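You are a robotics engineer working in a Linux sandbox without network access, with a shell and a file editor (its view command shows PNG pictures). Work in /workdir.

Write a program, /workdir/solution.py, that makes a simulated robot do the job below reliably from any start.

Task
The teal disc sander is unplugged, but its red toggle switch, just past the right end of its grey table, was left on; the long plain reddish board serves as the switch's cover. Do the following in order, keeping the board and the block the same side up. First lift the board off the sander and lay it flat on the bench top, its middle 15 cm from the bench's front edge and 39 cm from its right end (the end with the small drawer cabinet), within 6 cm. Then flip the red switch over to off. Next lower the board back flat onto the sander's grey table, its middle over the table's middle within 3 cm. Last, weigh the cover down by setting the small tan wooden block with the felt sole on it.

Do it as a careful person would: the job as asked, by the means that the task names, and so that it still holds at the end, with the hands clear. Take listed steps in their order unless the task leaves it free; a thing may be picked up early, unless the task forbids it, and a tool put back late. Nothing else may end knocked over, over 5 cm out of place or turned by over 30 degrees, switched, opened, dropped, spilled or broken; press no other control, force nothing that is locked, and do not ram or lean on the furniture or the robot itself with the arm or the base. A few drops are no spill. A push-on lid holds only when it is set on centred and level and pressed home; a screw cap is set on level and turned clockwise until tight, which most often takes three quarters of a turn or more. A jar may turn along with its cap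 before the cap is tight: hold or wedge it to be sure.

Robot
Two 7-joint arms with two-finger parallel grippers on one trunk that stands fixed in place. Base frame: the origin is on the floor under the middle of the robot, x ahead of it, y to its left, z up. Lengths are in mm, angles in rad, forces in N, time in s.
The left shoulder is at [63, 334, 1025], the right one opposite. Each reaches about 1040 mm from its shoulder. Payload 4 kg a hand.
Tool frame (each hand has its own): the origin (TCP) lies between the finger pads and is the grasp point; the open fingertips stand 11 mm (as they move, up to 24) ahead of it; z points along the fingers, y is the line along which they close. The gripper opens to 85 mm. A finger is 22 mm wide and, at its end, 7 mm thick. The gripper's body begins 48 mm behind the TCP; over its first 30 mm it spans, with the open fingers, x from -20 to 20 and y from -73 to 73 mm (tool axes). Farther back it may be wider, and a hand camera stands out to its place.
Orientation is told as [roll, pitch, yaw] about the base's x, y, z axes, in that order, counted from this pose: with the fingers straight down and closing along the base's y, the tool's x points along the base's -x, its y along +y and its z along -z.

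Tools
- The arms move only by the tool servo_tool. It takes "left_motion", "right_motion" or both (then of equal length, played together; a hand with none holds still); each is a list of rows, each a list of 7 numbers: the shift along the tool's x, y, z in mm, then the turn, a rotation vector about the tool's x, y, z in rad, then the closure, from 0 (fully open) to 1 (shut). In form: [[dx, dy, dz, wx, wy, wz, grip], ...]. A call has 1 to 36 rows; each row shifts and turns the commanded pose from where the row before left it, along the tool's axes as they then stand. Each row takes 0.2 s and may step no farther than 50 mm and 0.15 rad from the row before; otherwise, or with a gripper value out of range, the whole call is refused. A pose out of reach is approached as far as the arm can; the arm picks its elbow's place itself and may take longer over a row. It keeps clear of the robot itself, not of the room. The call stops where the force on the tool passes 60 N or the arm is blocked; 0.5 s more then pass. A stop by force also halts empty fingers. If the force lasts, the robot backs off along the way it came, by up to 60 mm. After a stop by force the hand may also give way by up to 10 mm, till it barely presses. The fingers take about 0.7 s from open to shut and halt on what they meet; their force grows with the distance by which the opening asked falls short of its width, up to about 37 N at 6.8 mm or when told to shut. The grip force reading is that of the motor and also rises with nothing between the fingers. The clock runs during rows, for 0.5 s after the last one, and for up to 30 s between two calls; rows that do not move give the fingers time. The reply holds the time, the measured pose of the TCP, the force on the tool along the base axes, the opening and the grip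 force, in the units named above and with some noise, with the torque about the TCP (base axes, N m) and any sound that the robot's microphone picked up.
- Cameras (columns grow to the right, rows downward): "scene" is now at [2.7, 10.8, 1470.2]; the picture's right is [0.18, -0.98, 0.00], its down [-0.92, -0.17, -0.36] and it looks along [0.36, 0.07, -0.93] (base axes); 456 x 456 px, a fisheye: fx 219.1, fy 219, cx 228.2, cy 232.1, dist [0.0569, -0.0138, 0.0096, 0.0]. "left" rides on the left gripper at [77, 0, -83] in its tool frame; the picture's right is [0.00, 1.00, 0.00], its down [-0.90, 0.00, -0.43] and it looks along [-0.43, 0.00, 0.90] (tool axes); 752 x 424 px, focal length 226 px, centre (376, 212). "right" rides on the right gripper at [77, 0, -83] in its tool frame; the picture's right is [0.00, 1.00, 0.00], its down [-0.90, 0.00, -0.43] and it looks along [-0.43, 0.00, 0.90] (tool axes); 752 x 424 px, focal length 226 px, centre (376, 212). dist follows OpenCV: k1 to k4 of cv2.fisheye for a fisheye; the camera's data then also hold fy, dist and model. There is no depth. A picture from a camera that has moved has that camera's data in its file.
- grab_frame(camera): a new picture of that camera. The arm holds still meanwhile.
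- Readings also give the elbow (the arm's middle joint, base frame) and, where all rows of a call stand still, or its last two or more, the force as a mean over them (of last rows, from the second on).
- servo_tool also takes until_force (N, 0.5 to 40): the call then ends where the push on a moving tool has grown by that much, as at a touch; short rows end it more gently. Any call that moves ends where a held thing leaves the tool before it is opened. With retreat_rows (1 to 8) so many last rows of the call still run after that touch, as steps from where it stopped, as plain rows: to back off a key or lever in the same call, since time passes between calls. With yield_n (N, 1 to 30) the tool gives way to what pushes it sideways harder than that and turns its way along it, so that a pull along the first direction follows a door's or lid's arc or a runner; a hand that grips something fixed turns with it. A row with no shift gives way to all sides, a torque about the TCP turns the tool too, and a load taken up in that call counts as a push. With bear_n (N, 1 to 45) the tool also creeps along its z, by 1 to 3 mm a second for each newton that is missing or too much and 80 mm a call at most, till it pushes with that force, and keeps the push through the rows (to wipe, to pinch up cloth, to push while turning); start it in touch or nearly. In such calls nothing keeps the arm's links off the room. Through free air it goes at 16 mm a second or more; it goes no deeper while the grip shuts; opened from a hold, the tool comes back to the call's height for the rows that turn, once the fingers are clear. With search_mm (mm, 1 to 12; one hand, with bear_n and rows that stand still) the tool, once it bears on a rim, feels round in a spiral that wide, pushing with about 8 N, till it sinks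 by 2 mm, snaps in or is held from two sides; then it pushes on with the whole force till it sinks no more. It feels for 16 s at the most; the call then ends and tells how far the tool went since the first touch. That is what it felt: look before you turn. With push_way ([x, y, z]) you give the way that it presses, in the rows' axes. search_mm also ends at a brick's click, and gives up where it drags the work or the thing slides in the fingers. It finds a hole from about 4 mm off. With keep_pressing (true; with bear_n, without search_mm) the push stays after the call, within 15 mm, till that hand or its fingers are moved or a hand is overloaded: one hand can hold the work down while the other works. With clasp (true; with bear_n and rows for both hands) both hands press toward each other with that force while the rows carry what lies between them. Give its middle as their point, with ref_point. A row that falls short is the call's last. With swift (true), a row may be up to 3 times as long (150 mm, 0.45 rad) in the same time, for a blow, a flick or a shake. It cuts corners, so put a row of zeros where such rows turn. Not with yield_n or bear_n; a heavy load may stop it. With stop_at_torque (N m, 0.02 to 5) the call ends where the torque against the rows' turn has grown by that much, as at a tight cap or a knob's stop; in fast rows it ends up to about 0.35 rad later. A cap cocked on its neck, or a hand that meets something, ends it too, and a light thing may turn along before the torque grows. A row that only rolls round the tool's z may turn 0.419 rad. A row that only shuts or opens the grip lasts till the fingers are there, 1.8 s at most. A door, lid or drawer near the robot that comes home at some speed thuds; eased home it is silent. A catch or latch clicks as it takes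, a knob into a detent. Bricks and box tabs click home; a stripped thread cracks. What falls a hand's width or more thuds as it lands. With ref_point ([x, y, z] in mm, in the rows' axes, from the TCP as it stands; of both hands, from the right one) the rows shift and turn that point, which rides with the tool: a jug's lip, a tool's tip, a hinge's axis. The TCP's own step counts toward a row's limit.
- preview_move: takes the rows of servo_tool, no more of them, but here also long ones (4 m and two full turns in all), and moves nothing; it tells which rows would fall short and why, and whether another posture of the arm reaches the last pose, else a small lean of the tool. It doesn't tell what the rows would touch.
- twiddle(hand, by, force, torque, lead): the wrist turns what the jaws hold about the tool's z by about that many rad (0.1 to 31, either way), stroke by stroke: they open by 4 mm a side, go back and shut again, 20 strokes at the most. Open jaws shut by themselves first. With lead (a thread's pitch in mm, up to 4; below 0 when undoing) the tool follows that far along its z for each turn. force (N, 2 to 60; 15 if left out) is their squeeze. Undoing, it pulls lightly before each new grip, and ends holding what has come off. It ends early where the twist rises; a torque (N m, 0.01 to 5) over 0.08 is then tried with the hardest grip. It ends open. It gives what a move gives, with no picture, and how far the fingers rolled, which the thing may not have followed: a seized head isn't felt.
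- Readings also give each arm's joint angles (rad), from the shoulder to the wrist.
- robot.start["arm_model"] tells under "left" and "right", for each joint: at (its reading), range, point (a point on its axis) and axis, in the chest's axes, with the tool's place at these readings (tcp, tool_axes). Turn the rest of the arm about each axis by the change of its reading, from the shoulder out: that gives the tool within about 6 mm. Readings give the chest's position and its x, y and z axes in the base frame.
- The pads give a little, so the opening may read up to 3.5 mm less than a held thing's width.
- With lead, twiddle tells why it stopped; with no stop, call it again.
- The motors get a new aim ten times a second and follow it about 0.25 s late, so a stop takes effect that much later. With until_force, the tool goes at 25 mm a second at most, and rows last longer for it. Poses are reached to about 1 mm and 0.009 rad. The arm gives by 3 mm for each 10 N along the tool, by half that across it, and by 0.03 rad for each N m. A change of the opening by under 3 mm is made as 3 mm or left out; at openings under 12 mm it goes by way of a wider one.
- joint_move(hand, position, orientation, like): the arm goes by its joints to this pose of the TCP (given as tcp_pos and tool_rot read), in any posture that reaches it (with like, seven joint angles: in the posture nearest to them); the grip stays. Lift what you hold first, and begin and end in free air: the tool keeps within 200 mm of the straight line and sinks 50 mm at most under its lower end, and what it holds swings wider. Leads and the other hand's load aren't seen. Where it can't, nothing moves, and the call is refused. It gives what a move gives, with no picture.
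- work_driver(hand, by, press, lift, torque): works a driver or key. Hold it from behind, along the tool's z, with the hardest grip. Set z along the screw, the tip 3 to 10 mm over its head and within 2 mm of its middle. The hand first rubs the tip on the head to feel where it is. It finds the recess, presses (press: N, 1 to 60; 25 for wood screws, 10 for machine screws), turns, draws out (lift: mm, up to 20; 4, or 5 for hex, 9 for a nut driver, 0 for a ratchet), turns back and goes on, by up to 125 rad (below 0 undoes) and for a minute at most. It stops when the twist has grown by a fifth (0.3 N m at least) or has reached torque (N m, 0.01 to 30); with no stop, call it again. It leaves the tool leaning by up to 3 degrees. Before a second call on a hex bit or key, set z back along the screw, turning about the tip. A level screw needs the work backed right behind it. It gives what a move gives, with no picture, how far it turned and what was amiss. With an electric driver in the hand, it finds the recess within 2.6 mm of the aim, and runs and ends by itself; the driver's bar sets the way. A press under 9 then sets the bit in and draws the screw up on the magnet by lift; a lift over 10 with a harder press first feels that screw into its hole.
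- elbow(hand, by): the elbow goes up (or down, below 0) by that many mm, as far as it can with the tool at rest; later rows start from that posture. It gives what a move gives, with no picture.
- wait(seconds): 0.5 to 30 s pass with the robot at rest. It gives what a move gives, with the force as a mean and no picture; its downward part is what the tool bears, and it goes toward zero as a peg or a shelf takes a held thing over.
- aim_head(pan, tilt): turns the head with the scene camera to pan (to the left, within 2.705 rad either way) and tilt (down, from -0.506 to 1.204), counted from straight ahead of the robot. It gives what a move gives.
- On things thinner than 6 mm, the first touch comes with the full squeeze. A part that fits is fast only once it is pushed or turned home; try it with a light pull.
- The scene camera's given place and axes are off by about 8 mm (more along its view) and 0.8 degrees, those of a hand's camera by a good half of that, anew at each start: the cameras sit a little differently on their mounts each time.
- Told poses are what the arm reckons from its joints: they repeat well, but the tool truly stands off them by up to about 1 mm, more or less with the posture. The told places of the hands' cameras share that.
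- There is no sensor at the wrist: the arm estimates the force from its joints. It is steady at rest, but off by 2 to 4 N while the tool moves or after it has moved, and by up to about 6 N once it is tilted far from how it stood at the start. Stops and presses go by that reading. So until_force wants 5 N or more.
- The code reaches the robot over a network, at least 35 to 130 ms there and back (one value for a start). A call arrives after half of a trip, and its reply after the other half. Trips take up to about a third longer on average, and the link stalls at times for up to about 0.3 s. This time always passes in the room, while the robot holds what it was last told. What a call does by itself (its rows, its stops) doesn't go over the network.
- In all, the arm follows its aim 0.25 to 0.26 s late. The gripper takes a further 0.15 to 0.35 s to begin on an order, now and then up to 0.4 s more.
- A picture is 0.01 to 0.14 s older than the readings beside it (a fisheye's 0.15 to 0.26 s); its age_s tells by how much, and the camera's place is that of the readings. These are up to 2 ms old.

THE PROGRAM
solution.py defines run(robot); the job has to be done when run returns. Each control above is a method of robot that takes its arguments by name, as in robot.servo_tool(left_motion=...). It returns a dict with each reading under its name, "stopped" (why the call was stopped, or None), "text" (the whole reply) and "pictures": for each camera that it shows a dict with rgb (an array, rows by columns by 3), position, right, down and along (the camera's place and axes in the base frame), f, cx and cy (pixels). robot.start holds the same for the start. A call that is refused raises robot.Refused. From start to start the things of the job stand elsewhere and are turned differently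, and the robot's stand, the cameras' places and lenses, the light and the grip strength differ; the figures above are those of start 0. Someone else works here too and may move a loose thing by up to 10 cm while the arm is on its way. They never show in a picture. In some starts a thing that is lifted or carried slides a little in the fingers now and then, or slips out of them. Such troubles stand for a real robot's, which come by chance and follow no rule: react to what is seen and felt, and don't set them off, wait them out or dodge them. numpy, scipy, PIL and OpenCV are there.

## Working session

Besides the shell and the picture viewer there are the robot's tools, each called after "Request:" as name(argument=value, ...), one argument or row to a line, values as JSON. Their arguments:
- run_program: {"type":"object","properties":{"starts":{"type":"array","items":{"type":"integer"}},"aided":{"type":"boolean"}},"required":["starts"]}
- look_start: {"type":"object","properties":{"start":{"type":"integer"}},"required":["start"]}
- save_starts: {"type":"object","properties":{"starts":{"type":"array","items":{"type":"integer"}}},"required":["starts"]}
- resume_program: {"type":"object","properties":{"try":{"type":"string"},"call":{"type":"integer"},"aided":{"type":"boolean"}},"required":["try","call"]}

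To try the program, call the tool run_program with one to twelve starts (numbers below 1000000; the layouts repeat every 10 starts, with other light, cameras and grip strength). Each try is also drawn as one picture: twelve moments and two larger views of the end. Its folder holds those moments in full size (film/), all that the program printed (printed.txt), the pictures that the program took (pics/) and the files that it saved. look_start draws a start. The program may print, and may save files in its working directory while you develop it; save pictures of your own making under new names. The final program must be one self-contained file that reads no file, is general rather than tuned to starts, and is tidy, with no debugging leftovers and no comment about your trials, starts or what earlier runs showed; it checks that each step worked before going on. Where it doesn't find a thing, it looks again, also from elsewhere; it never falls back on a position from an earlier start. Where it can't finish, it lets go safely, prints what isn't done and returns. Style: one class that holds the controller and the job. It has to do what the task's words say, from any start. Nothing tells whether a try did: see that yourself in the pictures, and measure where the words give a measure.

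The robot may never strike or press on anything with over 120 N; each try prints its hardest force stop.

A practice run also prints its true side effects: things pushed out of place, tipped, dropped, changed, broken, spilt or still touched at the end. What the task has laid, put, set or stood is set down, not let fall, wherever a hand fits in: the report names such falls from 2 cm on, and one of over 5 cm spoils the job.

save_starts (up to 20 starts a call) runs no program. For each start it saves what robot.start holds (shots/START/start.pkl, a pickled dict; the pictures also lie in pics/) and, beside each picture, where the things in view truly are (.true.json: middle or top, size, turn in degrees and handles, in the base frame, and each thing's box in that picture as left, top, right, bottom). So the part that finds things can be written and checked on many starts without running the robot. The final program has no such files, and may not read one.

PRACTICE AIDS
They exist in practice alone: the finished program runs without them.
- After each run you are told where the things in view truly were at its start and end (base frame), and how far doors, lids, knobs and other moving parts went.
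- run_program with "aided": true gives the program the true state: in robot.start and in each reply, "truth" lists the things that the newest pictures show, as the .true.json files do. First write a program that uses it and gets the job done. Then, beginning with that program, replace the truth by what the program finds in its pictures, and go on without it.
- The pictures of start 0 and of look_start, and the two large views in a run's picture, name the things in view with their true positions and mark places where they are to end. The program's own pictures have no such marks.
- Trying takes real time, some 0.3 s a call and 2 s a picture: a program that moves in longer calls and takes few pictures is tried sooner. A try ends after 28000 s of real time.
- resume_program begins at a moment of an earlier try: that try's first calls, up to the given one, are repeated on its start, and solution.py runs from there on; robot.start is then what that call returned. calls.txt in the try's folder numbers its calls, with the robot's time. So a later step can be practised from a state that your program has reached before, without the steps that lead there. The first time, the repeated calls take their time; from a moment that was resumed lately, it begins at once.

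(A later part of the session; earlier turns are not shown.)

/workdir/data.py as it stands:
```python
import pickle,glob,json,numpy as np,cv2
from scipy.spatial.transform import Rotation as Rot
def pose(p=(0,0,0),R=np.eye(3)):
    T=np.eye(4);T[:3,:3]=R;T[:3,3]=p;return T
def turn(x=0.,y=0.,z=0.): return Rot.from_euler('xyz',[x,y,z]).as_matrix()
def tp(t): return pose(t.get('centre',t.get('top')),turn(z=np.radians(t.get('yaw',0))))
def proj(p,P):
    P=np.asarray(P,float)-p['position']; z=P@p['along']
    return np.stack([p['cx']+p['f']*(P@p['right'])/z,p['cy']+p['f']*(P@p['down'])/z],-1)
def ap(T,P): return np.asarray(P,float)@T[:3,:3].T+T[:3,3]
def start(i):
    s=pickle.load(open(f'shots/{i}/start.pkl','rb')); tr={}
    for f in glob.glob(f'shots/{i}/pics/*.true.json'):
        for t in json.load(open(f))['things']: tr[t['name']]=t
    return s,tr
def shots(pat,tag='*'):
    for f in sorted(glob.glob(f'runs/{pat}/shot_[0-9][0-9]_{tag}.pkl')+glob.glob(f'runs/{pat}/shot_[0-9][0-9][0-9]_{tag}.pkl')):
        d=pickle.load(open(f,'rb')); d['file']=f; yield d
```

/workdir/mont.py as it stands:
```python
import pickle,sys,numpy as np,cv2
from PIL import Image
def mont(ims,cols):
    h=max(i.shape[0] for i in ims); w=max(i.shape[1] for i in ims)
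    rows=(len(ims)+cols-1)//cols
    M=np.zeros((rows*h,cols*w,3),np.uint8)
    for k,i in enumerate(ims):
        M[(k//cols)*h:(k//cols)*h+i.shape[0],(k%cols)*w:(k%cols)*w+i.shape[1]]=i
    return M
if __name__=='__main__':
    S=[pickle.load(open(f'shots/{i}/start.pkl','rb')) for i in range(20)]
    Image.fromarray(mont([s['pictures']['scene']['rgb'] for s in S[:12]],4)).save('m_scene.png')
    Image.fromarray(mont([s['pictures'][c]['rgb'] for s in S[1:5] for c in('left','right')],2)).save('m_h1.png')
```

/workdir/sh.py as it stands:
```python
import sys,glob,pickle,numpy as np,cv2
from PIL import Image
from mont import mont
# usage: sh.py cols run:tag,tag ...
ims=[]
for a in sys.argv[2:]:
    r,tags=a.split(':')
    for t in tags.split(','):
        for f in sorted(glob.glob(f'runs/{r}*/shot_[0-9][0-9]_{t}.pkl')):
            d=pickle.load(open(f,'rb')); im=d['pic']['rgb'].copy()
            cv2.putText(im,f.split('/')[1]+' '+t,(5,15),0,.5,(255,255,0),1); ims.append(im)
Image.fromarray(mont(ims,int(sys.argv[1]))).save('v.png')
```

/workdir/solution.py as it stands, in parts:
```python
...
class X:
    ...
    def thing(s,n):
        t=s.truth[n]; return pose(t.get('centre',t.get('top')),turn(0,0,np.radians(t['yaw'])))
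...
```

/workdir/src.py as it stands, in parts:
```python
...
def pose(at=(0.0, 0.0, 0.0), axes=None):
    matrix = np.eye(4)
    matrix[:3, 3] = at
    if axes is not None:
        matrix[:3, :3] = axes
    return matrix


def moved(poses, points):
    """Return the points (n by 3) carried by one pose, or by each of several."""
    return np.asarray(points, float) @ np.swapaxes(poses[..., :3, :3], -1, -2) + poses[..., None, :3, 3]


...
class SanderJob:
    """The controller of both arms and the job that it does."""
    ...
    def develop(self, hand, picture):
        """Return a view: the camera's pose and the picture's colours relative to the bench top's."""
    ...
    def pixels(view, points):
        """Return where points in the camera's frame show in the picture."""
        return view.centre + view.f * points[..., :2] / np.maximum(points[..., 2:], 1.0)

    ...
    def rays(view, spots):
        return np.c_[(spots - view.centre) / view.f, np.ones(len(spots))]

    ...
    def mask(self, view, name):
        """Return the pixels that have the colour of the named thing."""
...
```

View /workdir/v.png

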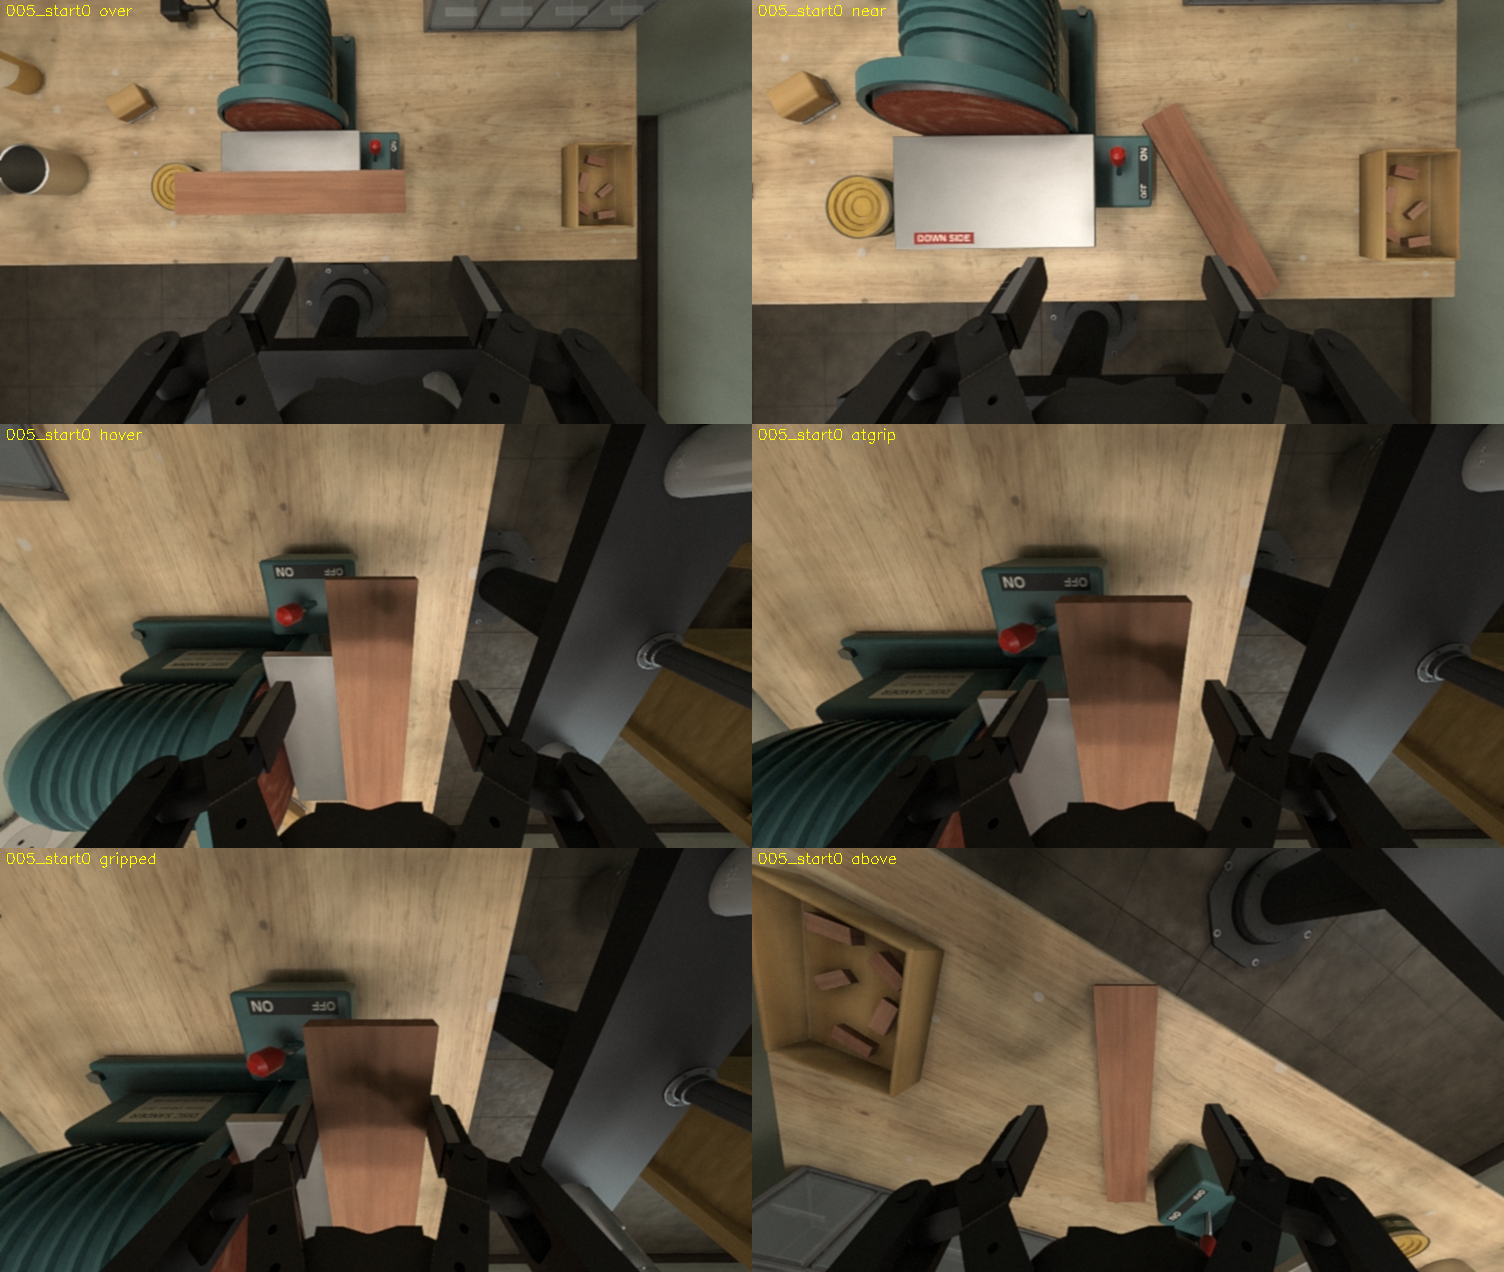

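```bash
cd /workdir && cat > cal.py <<'E'
from data import *
import src as S, time, itertools
from types import SimpleNamespace as NS
from scipy.optimize import least_squares
np.set_printoptions(precision=2,suppress=True,linewidth=200)
inv=np.linalg.inv
def eye(p): return pose(p['position'],Rot.from_matrix(np.c_[p['right'],p['down'],p['along']]).as_matrix())
def err(x): return pose(x[:3],Rot.from_rotvec(x[3:6]).as_matrix())
def onpl(E,rays,h):
    r=rays@E[:3,:3].T; return (E[:3,3]+r*(h-E[2,3])/r[:,2:])[:,:2]
def calib(views,hfix=None):
    sift=cv2.SIFT_create(contrastThreshold=0.01); F=[]
    for v in views:
        g=cv2.cvtColor(v.rgb,cv2.COLOR_RGB2GRAY)
        k,d=sift.detectAndCompute(g,(J.mask(v,'bench')&~v.blind).astype(np.uint8))
        F.append((J.rays(v,np.array([q.pt for q in k])-0.25),d))
    M=[]
    for i,j in itertools.combinations(range(len(views)),2):
        a,b=onpl(views[i].E,F[i][0],880),onpl(views[j].E,F[j][0],880)
        near=(np.linalg.norm(a[:,None]-b,axis=-1)<45).astype(np.uint8)
        m=[q for q in cv2.BFMatcher().knnMatch(F[i][1],F[j][1],2,mask=near) if len(q)==2 and q[0].distance<.7*q[1].distance]
        M.append((i,j,F[i][0][[q[0].queryIdx for q in m]],F[j][0][[q[0].trainIdx for q in m]]))
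    def res(x):
        h=hfix or 880+x[6]
        return np.concatenate([(onpl(views[i].E@err(x),a,h)-onpl(views[j].E@err(x),b,h)).ravel() for i,j,a,b in M]+[x/np.array([5,5,8,.01,.01,.01,50])])
    r=least_squares(res,np.zeros(7),loss='cauchy',f_scale=1.,x_scale=[1,1,1,.002,.002,.002,1])
    return r.x,[len(m[2]) for m in M],np.median(np.abs(r.fun))
if __name__=='__main__':
  out={}
  for run in ('004_start7','005_start0','005_start1','005_start3','005_start17'):
    s,_=start(int(run.split('start')[1])); J=S.SanderJob(NS(start=s)); J.state=dict(s); J.find_mount_error=lambda *a:np.zeros(3)
    V={'left':[],'right':[]}
    for h in S.SIDES: J.develop(h,s['pictures'][h])
    for d in shots(run):
        h=d['cam']
        if h=='scene' or d['tag'] not in('park','over','hover','near','above','board2','hover2','blk_far','blk_near','blk_hover','end','sw_hi'): continue
        v=J.develop(h,d['pic']); v.rgb=d['pic']['rgb']; v.E=eye(d['pic']); v.tag=d['tag']; V[h].append(v)
    for h in V:
        if len(V[h])<3: continue
        t=time.time()
        for hf in (880,None):
            x,n,m=calib(V[h],hf); print(run,h,len(V[h]),hf,x[:3],np.degrees(x[3:6]),round(x[6],1),sum(n),round(m,2))
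            if hf: out[run,h]=x
        sub=[v for v in V[h] if v.tag in('park','over','hover')]
        if len(sub)>2: x,n,m=calib(sub); print('     sub',x[:3],np.degrees(x[3:6]),round(x[6],1),n,round(m,2))
  pickle.dump(out,open('cal.pkl','wb'))
E
python3 cal.py
```

```text
004_start7 left 5 880 [0.24 2.28 4.69] [-0.11 -0.4   0.3 ] 0.0 1787 0.48
004_start7 left 5 None [0.42 2.54 4.11] [-0.08 -0.4   0.29] 0.6 1787 0.48
004_start7 right 8 880 [-3.95  1.41 10.7 ] [ 0.09 -0.17  0.09] 0.0 3927 0.48
004_start7 right 8 None [-3.71  1.87  9.35] [ 0.12 -0.18  0.12] 1.3 3927 0.48
     sub [-2.43  2.3   8.06] [ 0.07 -0.27  0.15] 1.7 [157, 24, 47] 0.7
005_start0 left 5 880 [ 1.23 -3.79 -4.74] [ 0.12 -0.26  0.27] 0.0 1725 0.57
005_start0 left 5 None [ 1.25 -3.81 -4.51] [ 0.12 -0.26  0.27] -0.2 1725 0.57
005_start0 right 8 880 [ 2.   -2.95 -5.26] [-0.45 -0.08  0.48] 0.0 3195 0.65
005_start0 right 8 None [ 1.79 -3.44 -4.21] [-0.48 -0.07  0.44] -1.2 3195 0.63
     sub [ 0.78 -3.24 -2.78] [-0.4  -0.01  0.4 ] -2.0 [229, 49, 64] 0.69
005_start1 right 12 880 [ 0.07 -4.86 -1.59] [-0.39  0.02 -0.31] 0.0 7843 0.7
005_start1 right 12 None [ 0.06 -4.9  -1.5 ] [-0.4   0.02 -0.31] -0.1 7843 0.7
     sub [ 0.1  -5.    0.79] [-0.37 -0.07 -0.35] -2.6 [271, 27, 59] 0.56
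005_start3 left 11 880 [ 0.49  3.05 -3.34] [-0.05  0.31  0.43] 0.0 4199 0.78
005_start3 left 11 None [ 0.69  3.62 -4.65] [-0.01  0.3   0.43] 1.5 4199 0.76
     sub [ 0.82  5.08 -8.58] [0.1  0.31 0.58] 1.7 [181, 23, 48] 0.64
005_start17 left 5 880 [-1.9  -1.42 -5.12] [-0.25 -0.1   0.36] 0.0 1721 0.45
005_start17 left 5 None [-1.97 -1.29 -5.94] [-0.22 -0.1   0.36] 0.9 1721 0.45
005_start17 right 8 880 [-7.33 -4.67 -7.69] [-0.19 -0.28 -0.14] 0.0 3228 0.67
005_start17 right 8 None [-7.54 -5.13 -6.62] [-0.22 -0.27 -0.17] -1.1 3228 0.66
     sub [ -6.54  -3.14 -10.96] [-0.1  -0.36  0.02] 2.5 [188, 39, 62] 0.71
```

```bash
cd /workdir && cat > fin.py <<'E'
from cal import *
from PIL import Image
from mont import mont
C=pickle.load(open('cal.pkl','rb')); ims=[]
for (run,h),x in C.items():
    s,_=start(int(run.split('start')[1])); J=S.SanderJob(NS(start=s))
    ds=[d for d in shots(run) if d['cam']==h and d['tag'] in('above','blk_near','board2','park')]
    d=ds[-1]; p=d['pic']; v=NS(f=p['f'],centre=np.array([p['cx'],p['cy']])-.5)
    im=(255*(p['rgb']/255.)**.55).astype(np.uint8)[240:340,220:532]; im=cv2.resize(im,None,fx=2.5,fy=2.5,interpolation=cv2.INTER_CUBIC)
    m=inv(pose(S.CAMERA_AT,S.CAMERA_AXES)@err(x))
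    for side in(-1,1):
        q=(J.pixels(v,S.moved(m,np.multiply(S.PAD_OUTLINE,(1,side,1))))-[220,240]+.5)*2.5-.5
        cv2.polylines(im,[(q*16).astype(np.int32)],False,(0,255,0),1,cv2.LINE_AA,4)
    ims.append(im)
Image.fromarray(mont(ims,2)).save('v.png')
E
python3 fin.py
```

```text
(no output)
```

View /workdir/v.png

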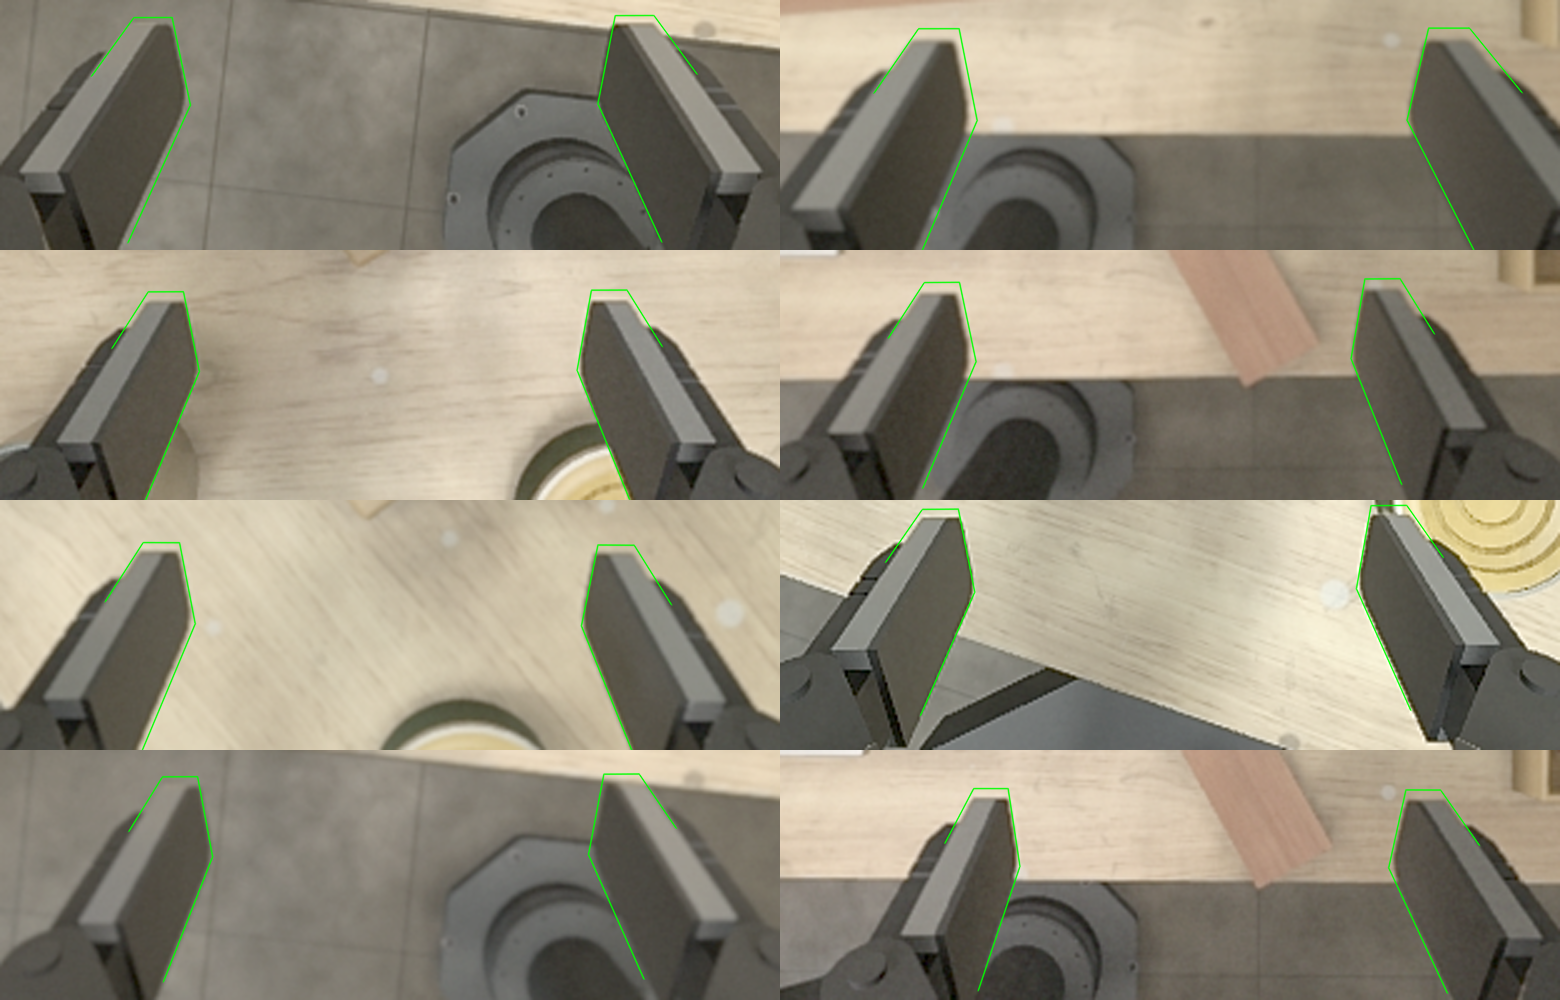

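```bash
cd /workdir && python3 - <<'E'
from data import *
s,tr=start(0)
for h in('left','right'): print(h,s['arm_model'][h]['range'])
print(s.keys()); print({k:(v if k!='rgb' else 0) for k,v in s['pictures']['left'].items()})
for k,t in tr.items(): print(t)
import scipy; print(scipy.__version__,cv2.__version__,np.__version__)
E
nproc; python3 --version; cp src.py src_old.py
```

```text
left [[-3.05433, 3.05433], [-2.19911, 2.19911], [-3.05433, 3.05433], [0.03491, 2.53073], [-3.05433, 3.05433], [-2.04204, 2.04204], [-3.05433, 3.05433]]
right [[-3.05433, 3.05433], [-2.19911, 2.19911], [-3.05433, 3.05433], [0.03491, 2.53073], [-3.05433, 3.05433], [-2.04204, 2.04204], [-3.05433, 3.05433]]
dict_keys(['stopped', 'text', 'clock', 'left_tcp_pos', 'left_tool_rot', 'left_wrist_force', 'left_moment', 'left_grip_width', 'left_grip_force', 'left_joint angles', 'left_elbow', 'right_tcp_pos', 'right_tool_rot', 'right_wrist_force', 'right_moment', 'right_grip_width', 'right_grip_force', 'right_joint angles', 'right_elbow', 'chest position', 'chest axes', 'head pan, tilt', 'pictures', 'arm_model'])
{'position': array([ 274. ,  136.6, 1274.7]), 'right': array([-0.0018,  1.    ,  0.0014]), 'down': array([0.9032, 0.0011, 0.4291]), 'along': array([ 0.4291,  0.0021, -0.9032]), 'f': 225.9, 'cx': 376.0, 'cy': 212.0, 'age_s': 0.051, 'rgb': 0}
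{'name': 'plain mahogany board', 'centre': [558.0, -53.0, 1016.0], 'size': [60.0, 320.0, 12.0], 'yaw': 0.0, 'tilt': 0, 'foot_top_z': [1010.0, 1022.0], 'box': [147, 289, 359, 322]}
{'name': 'sander table', 'top': [590.0, -50.0, 1010.0], 'size': [100.0, 190.0], 'yaw': 0.0}
{'name': 'felt polishing block', 'centre': [744.0, 300.0, 894.0], 'size': [65.0, 45.0, 28.0], 'yaw': -60.0, 'tilt': 0, 'foot_top_z': [880.0, 908.0], 'box': [427, 307, 461, 335]}
{'name': 'wax tin', 'centre': [580.0, 204.0, 895.0], 'size': [90.0, 90.0, 30.0], 'yaw': -90.0, 'tilt': 0, 'foot_top_z': [880.0, 909.0], 'box': [387, 246, 432, 290]}
{'name': 'sanding disc', 'centre': [654.0, -50.0, 1015.0], 'moves': 'turns', 'axis': [-1.0, 0.0, 0.0], 'pivot': [650.0, -50.0, 1015.0], 'now': 0.0, 'shut_open': [0.0, 360.0], 'box': [261, 339, 315, 390]}
1.16.1 4.12.0 2.3.5
2
Python 3.13.15
```

```bash
cd /workdir && python3 sh.py 2 004_start7:over2,board2 005_start0:blk_near,blk_gripped,blk_low,end
```

```text
(no output)
```

View /workdir/v.png

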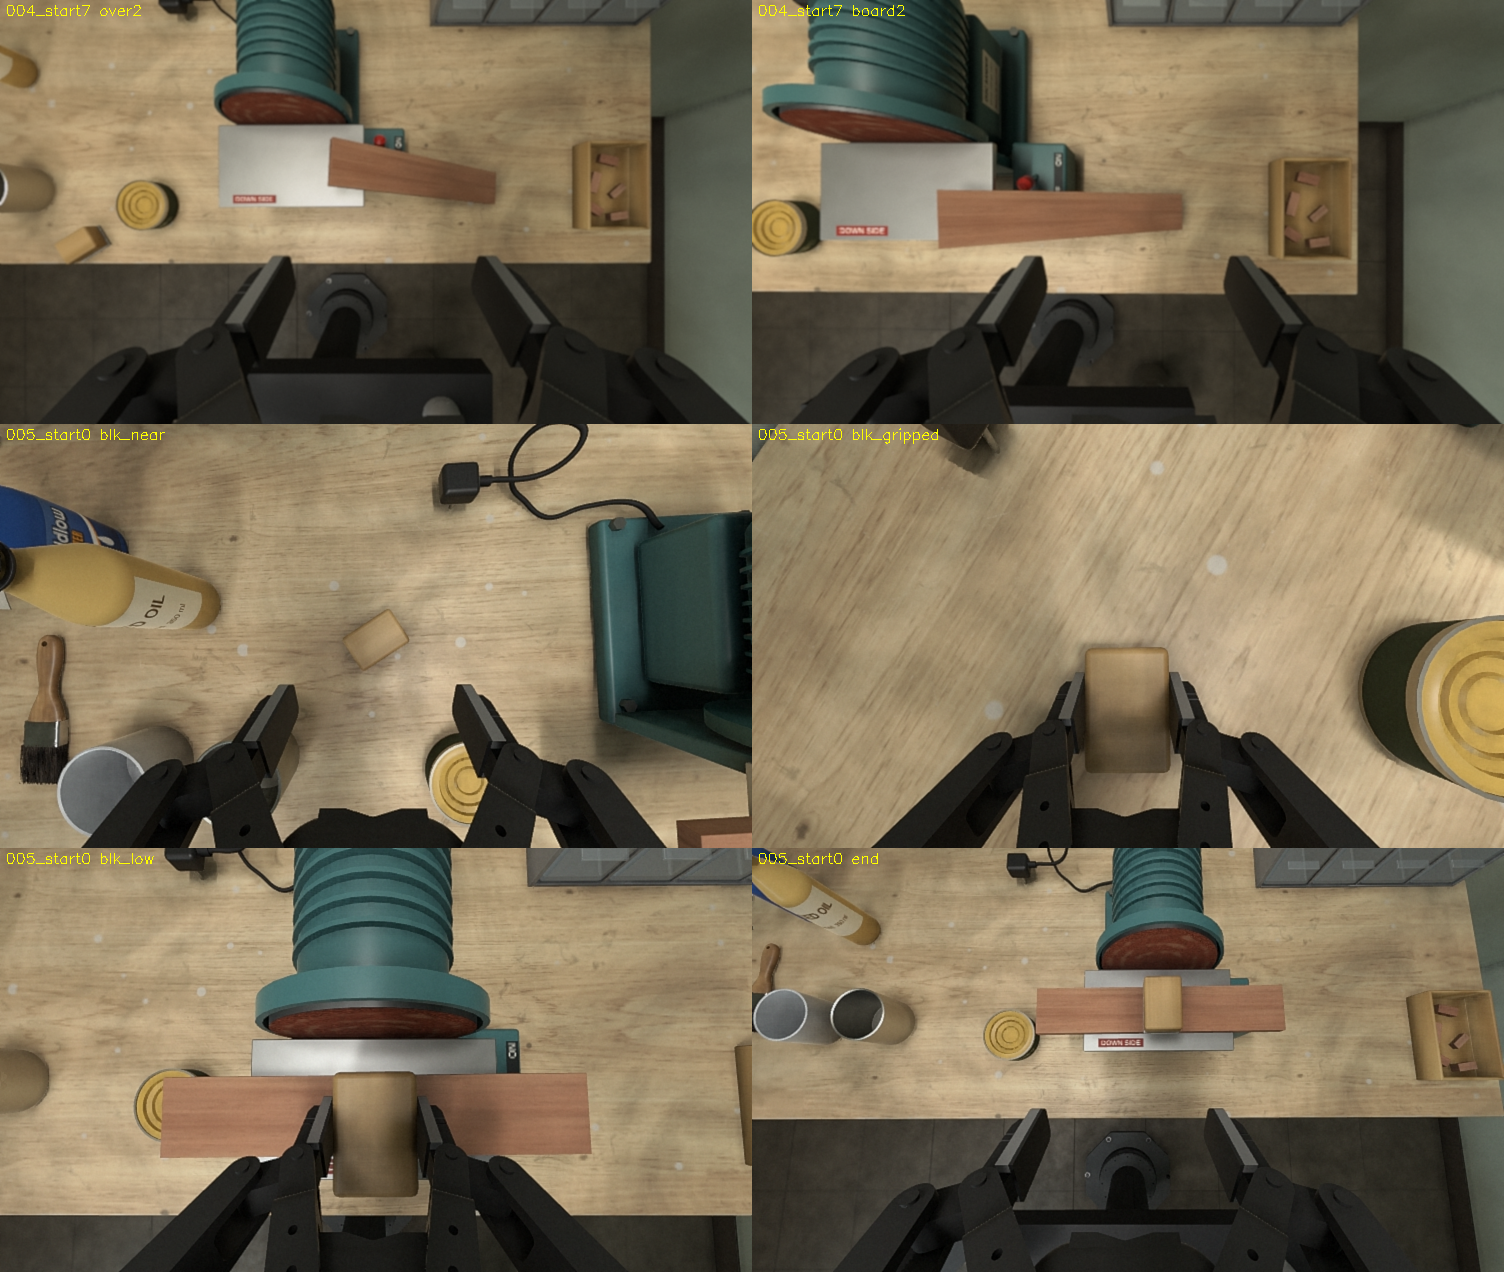

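```bash
cd /workdir && cat > src.py <<'E'
"""Uncover the sander's switch, flip it to off, put the cover back and weigh it down.

Poses are 4 x 4 matrices in the base frame, in mm.  The sander's own frame has its origin in the
middle of the table's top, x toward the disc, y to the left and z up.  A step that goes amiss
raises RuntimeError; the job then takes a fresh look and tries again.
"""

import itertools
from types import SimpleNamespace

import cv2
import numpy as np
from numpy.linalg import inv, norm
from scipy import ndimage
from scipy.optimize import least_squares
from scipy.spatial.transform import Rotation

SIDES = {"left": 1, "right": -1}
TRIES = 8

# The hand: tool axes with the fingers down, the camera's mount and the fingers.
DOWN = np.diag([-1.0, 1.0, -1.0])
FLANGE = np.diag([-1.0, -1.0, 1.0])
CAMERA_AT = (77.0, 0.0, -83.0)
CAMERA_AXES = np.array([[0.0, 1.0, 0.0], [-0.9027, 0.0, -0.4303], [-0.4303, 0.0, 0.9027]]).T
CAMERA_LEAN = 0.445
AIM_BELOW = 0.26
OPEN = 85.0
TIP_AHEAD = ([0.0, 42.0, 60.0, 72.0, 85.0], [24.0, 22.4, 19.2, 15.7, 11.0])

# The things: half sizes of the body and of its coloured part, and that part's middle.
BOARD = SimpleNamespace(name="board", half=np.array([30.0, 160.0, 6.0]), least_support=0.5,
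                        shown=np.array([30.0, 160.0, 6.0]), middle=(0.0, 0.0, 0.0))
BLOCK = SimpleNamespace(name="block", half=np.array([32.5, 22.5, 14.0]), least_support=0.7,
                        shown=np.array([32.0, 22.0, 11.5]), middle=(0.0, 0.0, 2.0))
TABLE = SimpleNamespace(name="table", half=np.array([53.0, 95.0, 0.0]), least_support=0.4,
                        shown=np.array([53.0, 95.0, 2.0]), middle=(3.0, 0.0, -2.0))

# The sander in its own frame.  Boxes are corner pairs, drums are (from x, to x, radius).
TABLE_HEIGHT = 130.0
SWITCH_PIVOT = np.array([30.0, -122.0, -70.0])
KNOB_HEIGHT = -38.0
LEVER_BOX = ((5, -133, -130), (56, -111, -20))
FIXED_BOXES = (((-52, -97, -130), (58, 97, 0)),
               ((-18, -168, -130), (78, -95, -64)),
               ((-20, -108, -130), (275, 108, -100)),
               ((280, -900, -130), (600, 900, 600)),
               ((-900, -1500, -900), (900, 1500, -130)))
DRUMS = ((58, 88, 84), (88, 250, 72))
DRUM_AXIS_HEIGHT = 5.0

# The board's place on the bench, from the front edge and from the right end.
ASIDE = (150.0, 390.0)
USUAL_BENCH_HEIGHT = 880.0
HEADROOM = 240.0
CARRY_HEIGHT = 25.0
HOVER = 50.0

# How far a fit may shift and turn a thing, along and about its own axes.
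FLAT = (40, 40, 0, 0, 0, 0.3)
FREE = (40, 40, 40, 0.3, 0.3, 0.3)

EDGE_SIDES = np.array([s for s in itertools.product((-1, 0, 1), repeat=3) if s.count(0) == 1])
EDGE_AXES = 1 - np.abs(EDGE_SIDES)


def turn(x=0.0, y=0.0, z=0.0):
    """Return the rotation about the fixed x, y and z axes, in that order."""
    return Rotation.from_euler("xyz", [x, y, z]).as_matrix()


def pose(at=(0.0, 0.0, 0.0), axes=None):
    matrix = np.eye(4)
    matrix[:3, 3] = at
    if axes is not None:
        matrix[:3, :3] = axes
    return matrix


def nudge(amounts):
    """Return the pose made of a shift and a rotation vector."""
    return pose(amounts[:3], cv2.Rodrigues(amounts[3:])[0])


def moved(poses, points):
    """Return the points (n by 3) carried by one pose, or by each of several."""
    return np.asarray(points, float) @ np.swapaxes(poses[..., :3, :3], -1, -2) + poses[..., None, :3, 3]


def raised(frame, by):
    return pose((0, 0, by)) @ frame


def backed(tool, by):
    return tool @ pose((0, 0, -by))


def heading(frame):
    return np.arctan2(frame[1, 0], frame[0, 0])


def tilt(frame):
    return np.arccos(np.clip(frame[2, 2], -1, 1))


def apart(one, other):
    """Return the distance and the angle between two poses."""
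    cosine = (np.trace(one[:3, :3].T @ other[:3, :3]) - 1) / 2
    return norm(one[:3, 3] - other[:3, 3]), np.arccos(np.clip(cosine, -1, 1))


def within(one, other, distance, angle):
    return bool(np.all(np.less(apart(one, other), (distance, angle))))


def along(way, step, twist):
    """Return poses at most step mm and twist rad apart that lead through the poses of a way."""
    legs = [way[0][None]]
    for begin, end in zip(way, way[1:]):
        distance, angle = apart(begin, end)
        count = max(1, int(np.ceil(max(distance / step, angle / twist))))
        share = np.arange(1, count + 1)[:, None] / count
        spin = Rotation.from_matrix(begin[:3, :3].T @ end[:3, :3]).as_rotvec()
        leg = np.tile(np.eye(4), (count, 1, 1))
        leg[:, :3, :3] = begin[:3, :3] @ Rotation.from_rotvec(share * spin).as_matrix()
        leg[:, :3, 3] = begin[:3, 3] + share * (end[:3, 3] - begin[:3, 3])
        legs.append(leg)
    return np.concatenate(legs)


def box_edges(half, count):
    """Return points along the twelve edges of a box round the origin."""
    shares = np.linspace(-1, 1, count)[:, None, None]
    return ((EDGE_SIDES + shares * EDGE_AXES) * half).reshape(-1, 3)


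def beside_box(points, low, high):
    """Return how far points lie outside a box.  Its top is a rest: just above it counts as clear."""
    beyond = np.maximum(np.asarray(low) - points, points - np.asarray(high))
    beyond[..., 2] = 20 + 10 * (points[..., 2] - high[2])
    return norm(np.maximum(beyond, 0), axis=-1) + np.minimum(beyond.max(axis=-1), 0)


def tip_ahead(opening):
    return np.interp(opening, *TIP_AHEAD)


def finger_parts(opening):
    """Return the corners of the pads and of their links in the tool frame."""
    gap, tip = opening / 2, tip_ahead(opening)
    pad = ((gap, tip), (gap + 7.5, tip), (gap + 14, tip - 38), (gap, tip - 38))
    link = ((gap, tip - 40), (gap + 30, tip - 46), (62 + opening / 8, -85), (5, -80))
    return [np.array([(x, side * y, z) for x in (-width, width) for y, z in outline])
            for side in (-1, 1) for outline, width in ((pad, 11), (link, 20))]


def hand_points(*openings):
    """Return points on the fingers, the camera and the wrist in the tool frame."""
    points = [np.linspace(part[i], part[j], 3) for opening in openings for part in finger_parts(opening)
              for i, j in ((0, 1), (1, 2), (4, 5), (5, 6), (1, 5), (2, 6))]
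    points.append(box_edges(np.array([22.0, 24.0, 20.0]), 3) + (84, 0, -94))
    angles = np.linspace(0, 2 * np.pi, 12, endpoint=False)
    for z, radius in ((-78, 42), (-115, 48), (-160, 50), (-220, 50), (-310, 55)):
        points.append(np.c_[radius * np.cos(angles), radius * np.sin(angles), np.full(12, z)])
    return np.unique(np.concatenate(points).round(1), axis=0)


def aimed(point, height, yaw, slant):
    """Return the tool pose whose camera, at a height, shows a point just above the fingers."""
    axes = turn(0, CAMERA_LEAN + slant - AIM_BELOW, yaw + np.pi) @ DOWN
    back = (height - point[2]) * np.tan(slant)
    eye = np.array([point[0] - back * np.cos(yaw), point[1] - back * np.sin(yaw), height])
    return pose(eye - axes @ CAMERA_AT, axes)


def disc(size):
    return cv2.getStructuringElement(cv2.MORPH_ELLIPSE, (size, size))


def grown(mask, size):
    return cv2.dilate(mask.astype(np.uint8), disc(size)).astype(bool)


def pixels(view, points):
    """Return where points in the camera's frame show in the picture."""
    return view.centre + view.f * points[..., :2] / np.maximum(points[..., 2:], 1.0)


def sample(image, spots, beyond=0.0):
    where = [spots[..., 1], spots[..., 0]]
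    return ndimage.map_coordinates(np.asarray(image, np.float32), where, order=1, cval=beyond)


def behind(view, image, points):
    """Return an image's values where points in the base frame show."""
    return sample(image, pixels(view, moved(inv(view.eye), points)))


def rays(view, spots):
    return np.c_[(spots - view.centre) / view.f, np.ones(len(spots))]


def on_plane(eye, sights, height):
    """Return the points at which a camera's rays come down to a height."""
    sights = sights @ eye[:3, :3].T
    sights[:, 2] = np.minimum(sights[:, 2], -0.01)
    return eye[:3, 3] + sights * (height - eye[2, 3]) / sights[:, 2:]


def spots_of(mask):
    return np.argwhere(mask)[:, ::-1].astype(float)


class SanderJob:
    """The controller of both arms and the job that it does."""

    def __init__(self, robot):
        self.robot = robot
        self.state = robot.start
        self.hand = None
        self.opening = dict.fromkeys(SIDES, OPEN)
        self.bench_tint = {}
        self.mount_error = {}
        self.recent_views = []
        self.bench_height = USUAL_BENCH_HEIGHT
        self.corner = None
        self.sander = None
        self.seen = {}
        self.set_down_gently = set()
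        self.failed_grips = []
        self.arms = {}
        for hand, model in robot.start["arm_model"].items():
            joint = np.array(model["point"])
            shoulder = np.array([*joint[0, :2], joint[1, 2]]) + robot.start["chest position"]
            links = norm([joint[3] - joint[1], joint[5] - joint[3], model["tcp"] - joint[5]], axis=1)
            limits = np.array(model["range"])
            limits[[3, 5], 0] = 0.2
            self.arms[hand] = SimpleNamespace(shoulder=shoulder, links=links, limits=limits)

    # ----------------------------------------------------------------- pictures

    def look(self):
        """Return a view: the camera's pose and the picture's colours relative to the bench top's."""
        picture = self.robot.grab_frame(camera=self.hand)["pictures"][self.hand]
        logs = np.log(cv2.GaussianBlur(picture["rgb"].astype(np.float32), (0, 0), 1.1) + 4)
        red, yellow, light = logs[..., 0] - logs[..., 1], logs[..., 1] - logs[..., 2], logs[..., 1]
        light = light - np.percentile(light, 90)
        tint = self.find_bench_tint(np.stack([red, yellow], axis=-1)[light > -0.6][::5])
        error = self.mount_error.get(self.hand, np.eye(4))
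        axes = Rotation.from_matrix(np.c_[picture["right"], picture["down"], picture["along"]])
        view = SimpleNamespace(rgb=picture["rgb"], red=red - tint[0], yellow=yellow - tint[1], light=light,
                               f=picture["f"], centre=np.array([picture["cx"], picture["cy"]]) - 0.5,
                               eye=pose(picture["position"], axes.as_matrix()) @ error, masks={}, rims={})

        mount = inv(pose(CAMERA_AT, CAMERA_AXES) @ error)
        blind = np.ones(light.shape, np.uint8)
        blind[1:-1, 1:-1] = 0
        palm = box_edges(np.array([22.0, 36.0, 10.0]), 2) + (0, 0, -66)
        for part in [palm, *finger_parts(self.grip_width())]:
            cv2.fillConvexPoly(blind, cv2.convexHull(pixels(view, moved(mount, part)).astype(np.int32)), 1)
        view.blind = grown(blind, 9)
        return view

    def find_bench_tint(self, tints):
        """Return the bench top's colour in this camera: the most common of the warm, bright ones."""
        tint = self.bench_tint.get(self.hand)
        if tint is None:
            bins = np.arange(-0.3, 0.9, 0.02)
            weights = np.exp(3 * np.clip(tints.sum(axis=1), -1, 1))
            counts = np.histogram2d(*tints.T, bins=(bins, bins), weights=weights)[0]
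            peak = np.unravel_index(ndimage.gaussian_filter(counts, 1).argmax(), counts.shape)
            tint = bins[list(peak)] + 0.01
        for _ in range(3):
            alike = tints[norm(tints - tint, axis=1) < 0.07]
            if len(alike) > 1000:
                tint = np.median(alike, axis=0)
        if self.sander is not None:
            self.bench_tint[self.hand] = tint
        return tint

    def mask(self, view, name):
        """Return the pixels that have the colour of the named thing."""
        if name not in view.masks:
            red, yellow, light = view.red, view.yellow, view.light
            if name == "bench":
                mask = (np.hypot(red / 0.09, yellow / 0.12) < 1) & (light > -1.1)
            elif name == "board":
                mask = (red > 0.095) & (red < 0.32) & (np.abs(yellow) < 0.14) & (light > -2.0)
            elif name == "table":
                mask = (np.hypot(red + 0.13, yellow + 0.24) < 0.14) & (light > -1.2)
            elif name == "teal":
                mask = (red < -0.36) & (np.abs(yellow + 0.25) < 0.15) & (light > -2.0)
            elif name == "knob":
                mask = (red > 0.62) & (light > -2.6)
            else:
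                bare = ((np.hypot(red, yellow) < 0.06) & (light > -1.1)).astype(np.float32)
                bench = cv2.blur(bare * (red + yellow), (91, 91)) / (cv2.blur(bare, (91, 91)) + 0.02)
                mask = ((red + yellow - bench > 0.07) & (red > 0) & (red < 0.14)
                        & (yellow > 0.3 * red) & (yellow < 0.3) & (light > -1.8))
            speck = disc(3 if name == "knob" else 5)
            view.masks[name] = cv2.morphologyEx(mask.astype(np.uint8), cv2.MORPH_OPEN, speck).astype(bool)
        return view.masks[name]

    def rim(self, view, thing):
        """Return the pixels on the outlines of a thing's colour, and those where it may be hidden."""
        if thing.name not in view.rims:
            solid = ndimage.binary_fill_holes(self.mask(view, thing.name))
            hidden = view.blind | grown(self.mask(view, "board"), 11) if thing is TABLE else view.blind
            edge = solid & ~ndimage.binary_erosion(solid) & ~hidden
            view.rims[thing.name] = SimpleNamespace(spots=spots_of(edge), hidden=hidden,
                                                    distance=ndimage.distance_transform_edt(~edge))
        return view.rims[thing.name]

    def match_grain(self, views):
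        """Return, for each pair of views, their two poses and their rays to the same marks on the bench."""
        finder, marks = cv2.SIFT_create(contrastThreshold=0.01, enable_precise_upscale=True), []
        for view in views:
            bare = (self.mask(view, "bench") & ~view.blind).astype(np.uint8)
            keys, looks = finder.detectAndCompute(cv2.cvtColor(view.rgb, cv2.COLOR_RGB2GRAY), bare)
            if len(keys) > 20:
                sights = rays(view, cv2.KeyPoint_convert(keys))
                marks.append((view.eye, sights, looks, on_plane(view.eye, sights, self.bench_height)))
        pairs = []
        for (eye, sights, looks, places), (other_eye, other_sights, other_looks, other_places) \
                in itertools.combinations(marks, 2):
            near = norm(places[:, None] - other_places, axis=-1) < 80
            near &= (norm(places - eye[:3, 3], axis=1) < 750)[:, None]
            rivals = cv2.BFMatcher().knnMatch(looks, other_looks, 2, mask=near.astype(np.uint8))
            best = [two[0] for two in rivals if len(two) == 2 and two[0].distance < 0.7 * two[1].distance]
            pairs.append((eye, sights[[match.queryIdx for match in best]],
                          other_eye, other_sights[[match.trainIdx for match in best]]))
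        return pairs

    def calibrate(self, views):
        """Work out how the camera sits on its mount, and the bench's height, from the bench's grain."""
        pairs = self.match_grain(views)
        if sum(len(pair[1]) for pair in pairs) < 60:
            return False
        doubt = np.array([4, 4, 6, 0.008, 0.008, 0.008, 0.5 if self.mount_error else 30])

        def misfits(amounts):
            error, height = nudge(amounts[:6] * doubt[:6]), self.bench_height + amounts[6] * doubt[6]
            gaps = [on_plane(eye @ error, sights, height) - on_plane(other @ error, others, height)
                    for eye, sights, other, others in pairs]
            return np.concatenate([*(gap[:, :2].ravel() for gap in gaps), amounts])

        amounts = np.zeros(7)
        for scale in (15.0, 4.0, 1.5):
            amounts = least_squares(misfits, amounts, loss="cauchy", f_scale=scale).x
        self.mount_error[self.hand] = nudge(amounts[:6] * doubt[:6])
        self.bench_height += amounts[6] * doubt[6]
        for view in views:
            view.eye = view.eye @ self.mount_error[self.hand]
        return True

    # ----------------------------------------------------------- finding things

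    @staticmethod
    def silhouette(view, thing, frame):
        """Return the edges that bound a thing in a view, and their lines for rays, in pixels."""
        local = inv(view.eye) @ frame @ pose(thing.middle)
        bounding = (EDGE_SIDES * inv(local)[:3, 3] > thing.shown).sum(axis=1) == 1
        middles = moved(local, EDGE_SIDES[bounding] * thing.shown)
        spans = (EDGE_AXES[bounding] * thing.shown) @ local[:3, :3].T
        lines = np.cross(middles, spans)
        lines *= (-view.f * np.sign(lines @ local[:3, 3]) / (norm(lines[:, :2], axis=1) + 1e-9))[:, None]
        return middles, spans, lines

    def fit(self, views, thing, guess, freedom, slack=12.0):
        """Return the pose, about slack mm from a guess at most, whose outline best fits the views."""
        directions = np.diag(freedom)[np.nonzero(freedom)]
        scales = [view.f / norm(view.eye[:3, 3] - guess[:3, 3]) for view in views]

        def gaps(amounts, sights):
            frame = guess @ nudge(amounts @ directions)
            return [(sight @ self.silhouette(view, thing, frame)[2].T).max(axis=1, initial=-1e3) + 0.5
                    for view, sight in zip(views, sights)]

        amounts = np.zeros(len(directions))
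        sights = [rays(view, self.rim(view, thing).spots) for view in views]
        sights = [sight[np.abs(gap) < 2.5 * slack * scale + 6]
                  for sight, gap, scale in zip(sights, gaps(amounts, sights), scales)]
        scales = np.repeat(scales, [len(sight) for sight in sights])
        for reach in np.geomspace(slack, 1.0, 12):
            gap = np.concatenate(gaps(amounts, sights))
            slopes = np.array([np.concatenate(gaps(amounts + change, sights)) - gap
                               for change in 1e-3 * np.eye(len(amounts))]) / 1e-3
            weighted = slopes * np.clip(1 - (gap / (2 + reach * scales)) ** 2, 0, None) ** 2
            stiffness = weighted @ slopes.T + 30 * np.eye(len(amounts))
            amounts = amounts - np.linalg.solve(stiffness, weighted @ gap + 30 * amounts)
        return guess @ nudge(amounts @ directions)

    def support(self, views, thing, frame):
        """Return the share of a thing's outline, as far as it is in sight, that the views bear out."""
        hits = sighted = 0.0
        for view in views:
            rim = self.rim(view, thing)
            middles, spans, _ = self.silhouette(view, thing, frame)
            points = middles[:, None] + np.linspace(-0.95, 0.95, 20)[:, None] * spans[:, None]
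            spots = pixels(view, points)
            lengths = norm(np.gradient(spots, axis=1), axis=-1)
            weights = lengths * (sample(rim.hidden, spots, 1.0) < 0.5) * (points[..., 2] > 20)
            close = 1.5 + 1.2 * view.f / np.maximum(points[..., 2], 20)
            hits += (weights * (sample(rim.distance, spots, 99) < close)).sum()
            sighted += weights.sum()
        return hits / max(sighted, 70.0 * len(views))

    def best_fit(self, views, thing, guesses, freedom, slack):
        """Return the support and the pose of the best of the fits from some guesses."""
        fits = [self.fit(views, thing, guess, freedom, slack) for guess in guesses]
        rated = [(self.support(views, thing, fit), fit) for fit in fits]
        return max(rated, key=lambda pair: pair[0], default=(0.0, None))

    def search(self, view, thing, middle, radius, yaws):
        """Return the likeliest level poses of a thing, in a square round a middle and at its height."""
        cell = 5.0 if thing is BOARD else 3.0
        steps = np.arange(-radius, radius, cell)
        x, y = np.meshgrid(middle[0] + steps, middle[1] + steps)
        points = np.stack([x, y, np.full_like(x, middle[2])], axis=-1)
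        votes = np.where(self.mask(view, thing.name), 1.0, -1.0) * ~self.rim(view, thing).hidden
        votes = behind(view, votes, points + (0, 0, thing.half[2] / 2))
        size = int(norm(thing.shown[:2]) / cell) + 5
        x, y = np.meshgrid(*[np.arange(-size, size + 1) * cell] * 2)
        scores = []
        for yaw in yaws:
            cos, sin = np.cos(yaw), np.sin(yaw)
            beyond = np.maximum(np.abs(x * cos + y * sin) - thing.shown[0],
                                np.abs(y * cos - x * sin) - thing.shown[1])
            inside, ring = beyond < 0, (beyond > cell) & (beyond < 4 * cell)
            kernel = inside / inside.sum() - 0.7 * ring / ring.sum()
            scores.append(cv2.filter2D(votes, -1, kernel, borderType=cv2.BORDER_CONSTANT))
        best, which = np.max(scores, axis=0), np.argmax(scores, axis=0)
        peaks = np.argwhere((best == ndimage.maximum_filter(best, 15)) & (best > 0.3))
        peaks = sorted(map(tuple, peaks), key=lambda peak: -best[peak])[:3]
        return [pose(points[peak], turn(z=yaws[which[peak]])) for peak in peaks]

    def bench_edges(self, view):
        """Return the bench's direction from front to back, and its outline's points in those axes."""
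        labels, count = ndimage.label(self.mask(view, "bench"))
        if count == 0:
            return None, None
        top = ndimage.binary_fill_holes(labels == 1 + np.bincount(labels.ravel())[1:].argmax())
        edge = top & ~ndimage.binary_erosion(top) & ~view.blind
        points = on_plane(view.eye, rays(view, spots_of(edge)), self.bench_height)[:, :2]
        points = points[norm(points - view.eye[:2, 3], axis=1) < 900]
        if len(points) < 200:
            return None, None

        def straightness(yaw):
            depths = points @ (np.cos(yaw), np.sin(yaw))
            counts = np.histogram(depths, np.arange(-1500, 1500, 2))[0].astype(float)
            return ndimage.gaussian_filter1d(counts, 1).max()

        yaw = max(np.arange(-1.3, 1.3, 0.003), key=straightness)
        return yaw, points @ turn(z=yaw)[:2, :2]

    def find_corner(self, view):
        """Return the pose of the bench's front right corner, or None."""
        yaw, points = self.bench_edges(view)
        if yaw is None or abs(yaw - heading(self.sander)) > 0.2:
            return None

        def first_line(values, least):
            values = np.sort(values)
            crowd = np.searchsorted(values, values + 8) - np.arange(len(values))
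            if not np.any(crowd >= least):
                return None
            first = values[np.argmax(crowd >= least)]
            return np.median(values[(values >= first) & (values < first + 14)])

        front, right = first_line(points[:, 0], 120), first_line(points[:, 1], 35)
        if front is None or right is None or np.sum(points[:, 1] < right - 25) > 25:
            return None
        corner = pose(axes=turn(z=yaw)) @ pose((front, right, self.bench_height))
        beyond = moved(corner, [(x, -40, 0) for x in range(50, 300, 10)])
        return corner if behind(view, ~view.blind, beyond).mean() > 0.5 else None

    def spot_sander(self, view):
        """Return the size of the sander's teal body in a view and the sander's rough pose."""
        yaw, _ = self.bench_edges(view)
        teal = spots_of(self.mask(view, "teal") & ~view.blind)
        if yaw is None or len(teal) < 600:
            return 0, None
        body = np.median(on_plane(view.eye, rays(view, teal), self.bench_height + TABLE_HEIGHT), axis=0)
        return len(teal), pose(body, turn(z=yaw)) @ pose((-170, 0, 0))

    def find_table(self, view):
        """Return the pose of the sander's table, which has the teal motor behind it, or None."""
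        middle = (*self.sander[:2, 3], self.bench_height + TABLE_HEIGHT)
        motor = box_edges(np.array([30, 20, 0]), 3) + (120, 0, 65)
        guesses = [guess @ pose((-TABLE.middle[0], 0, 0))
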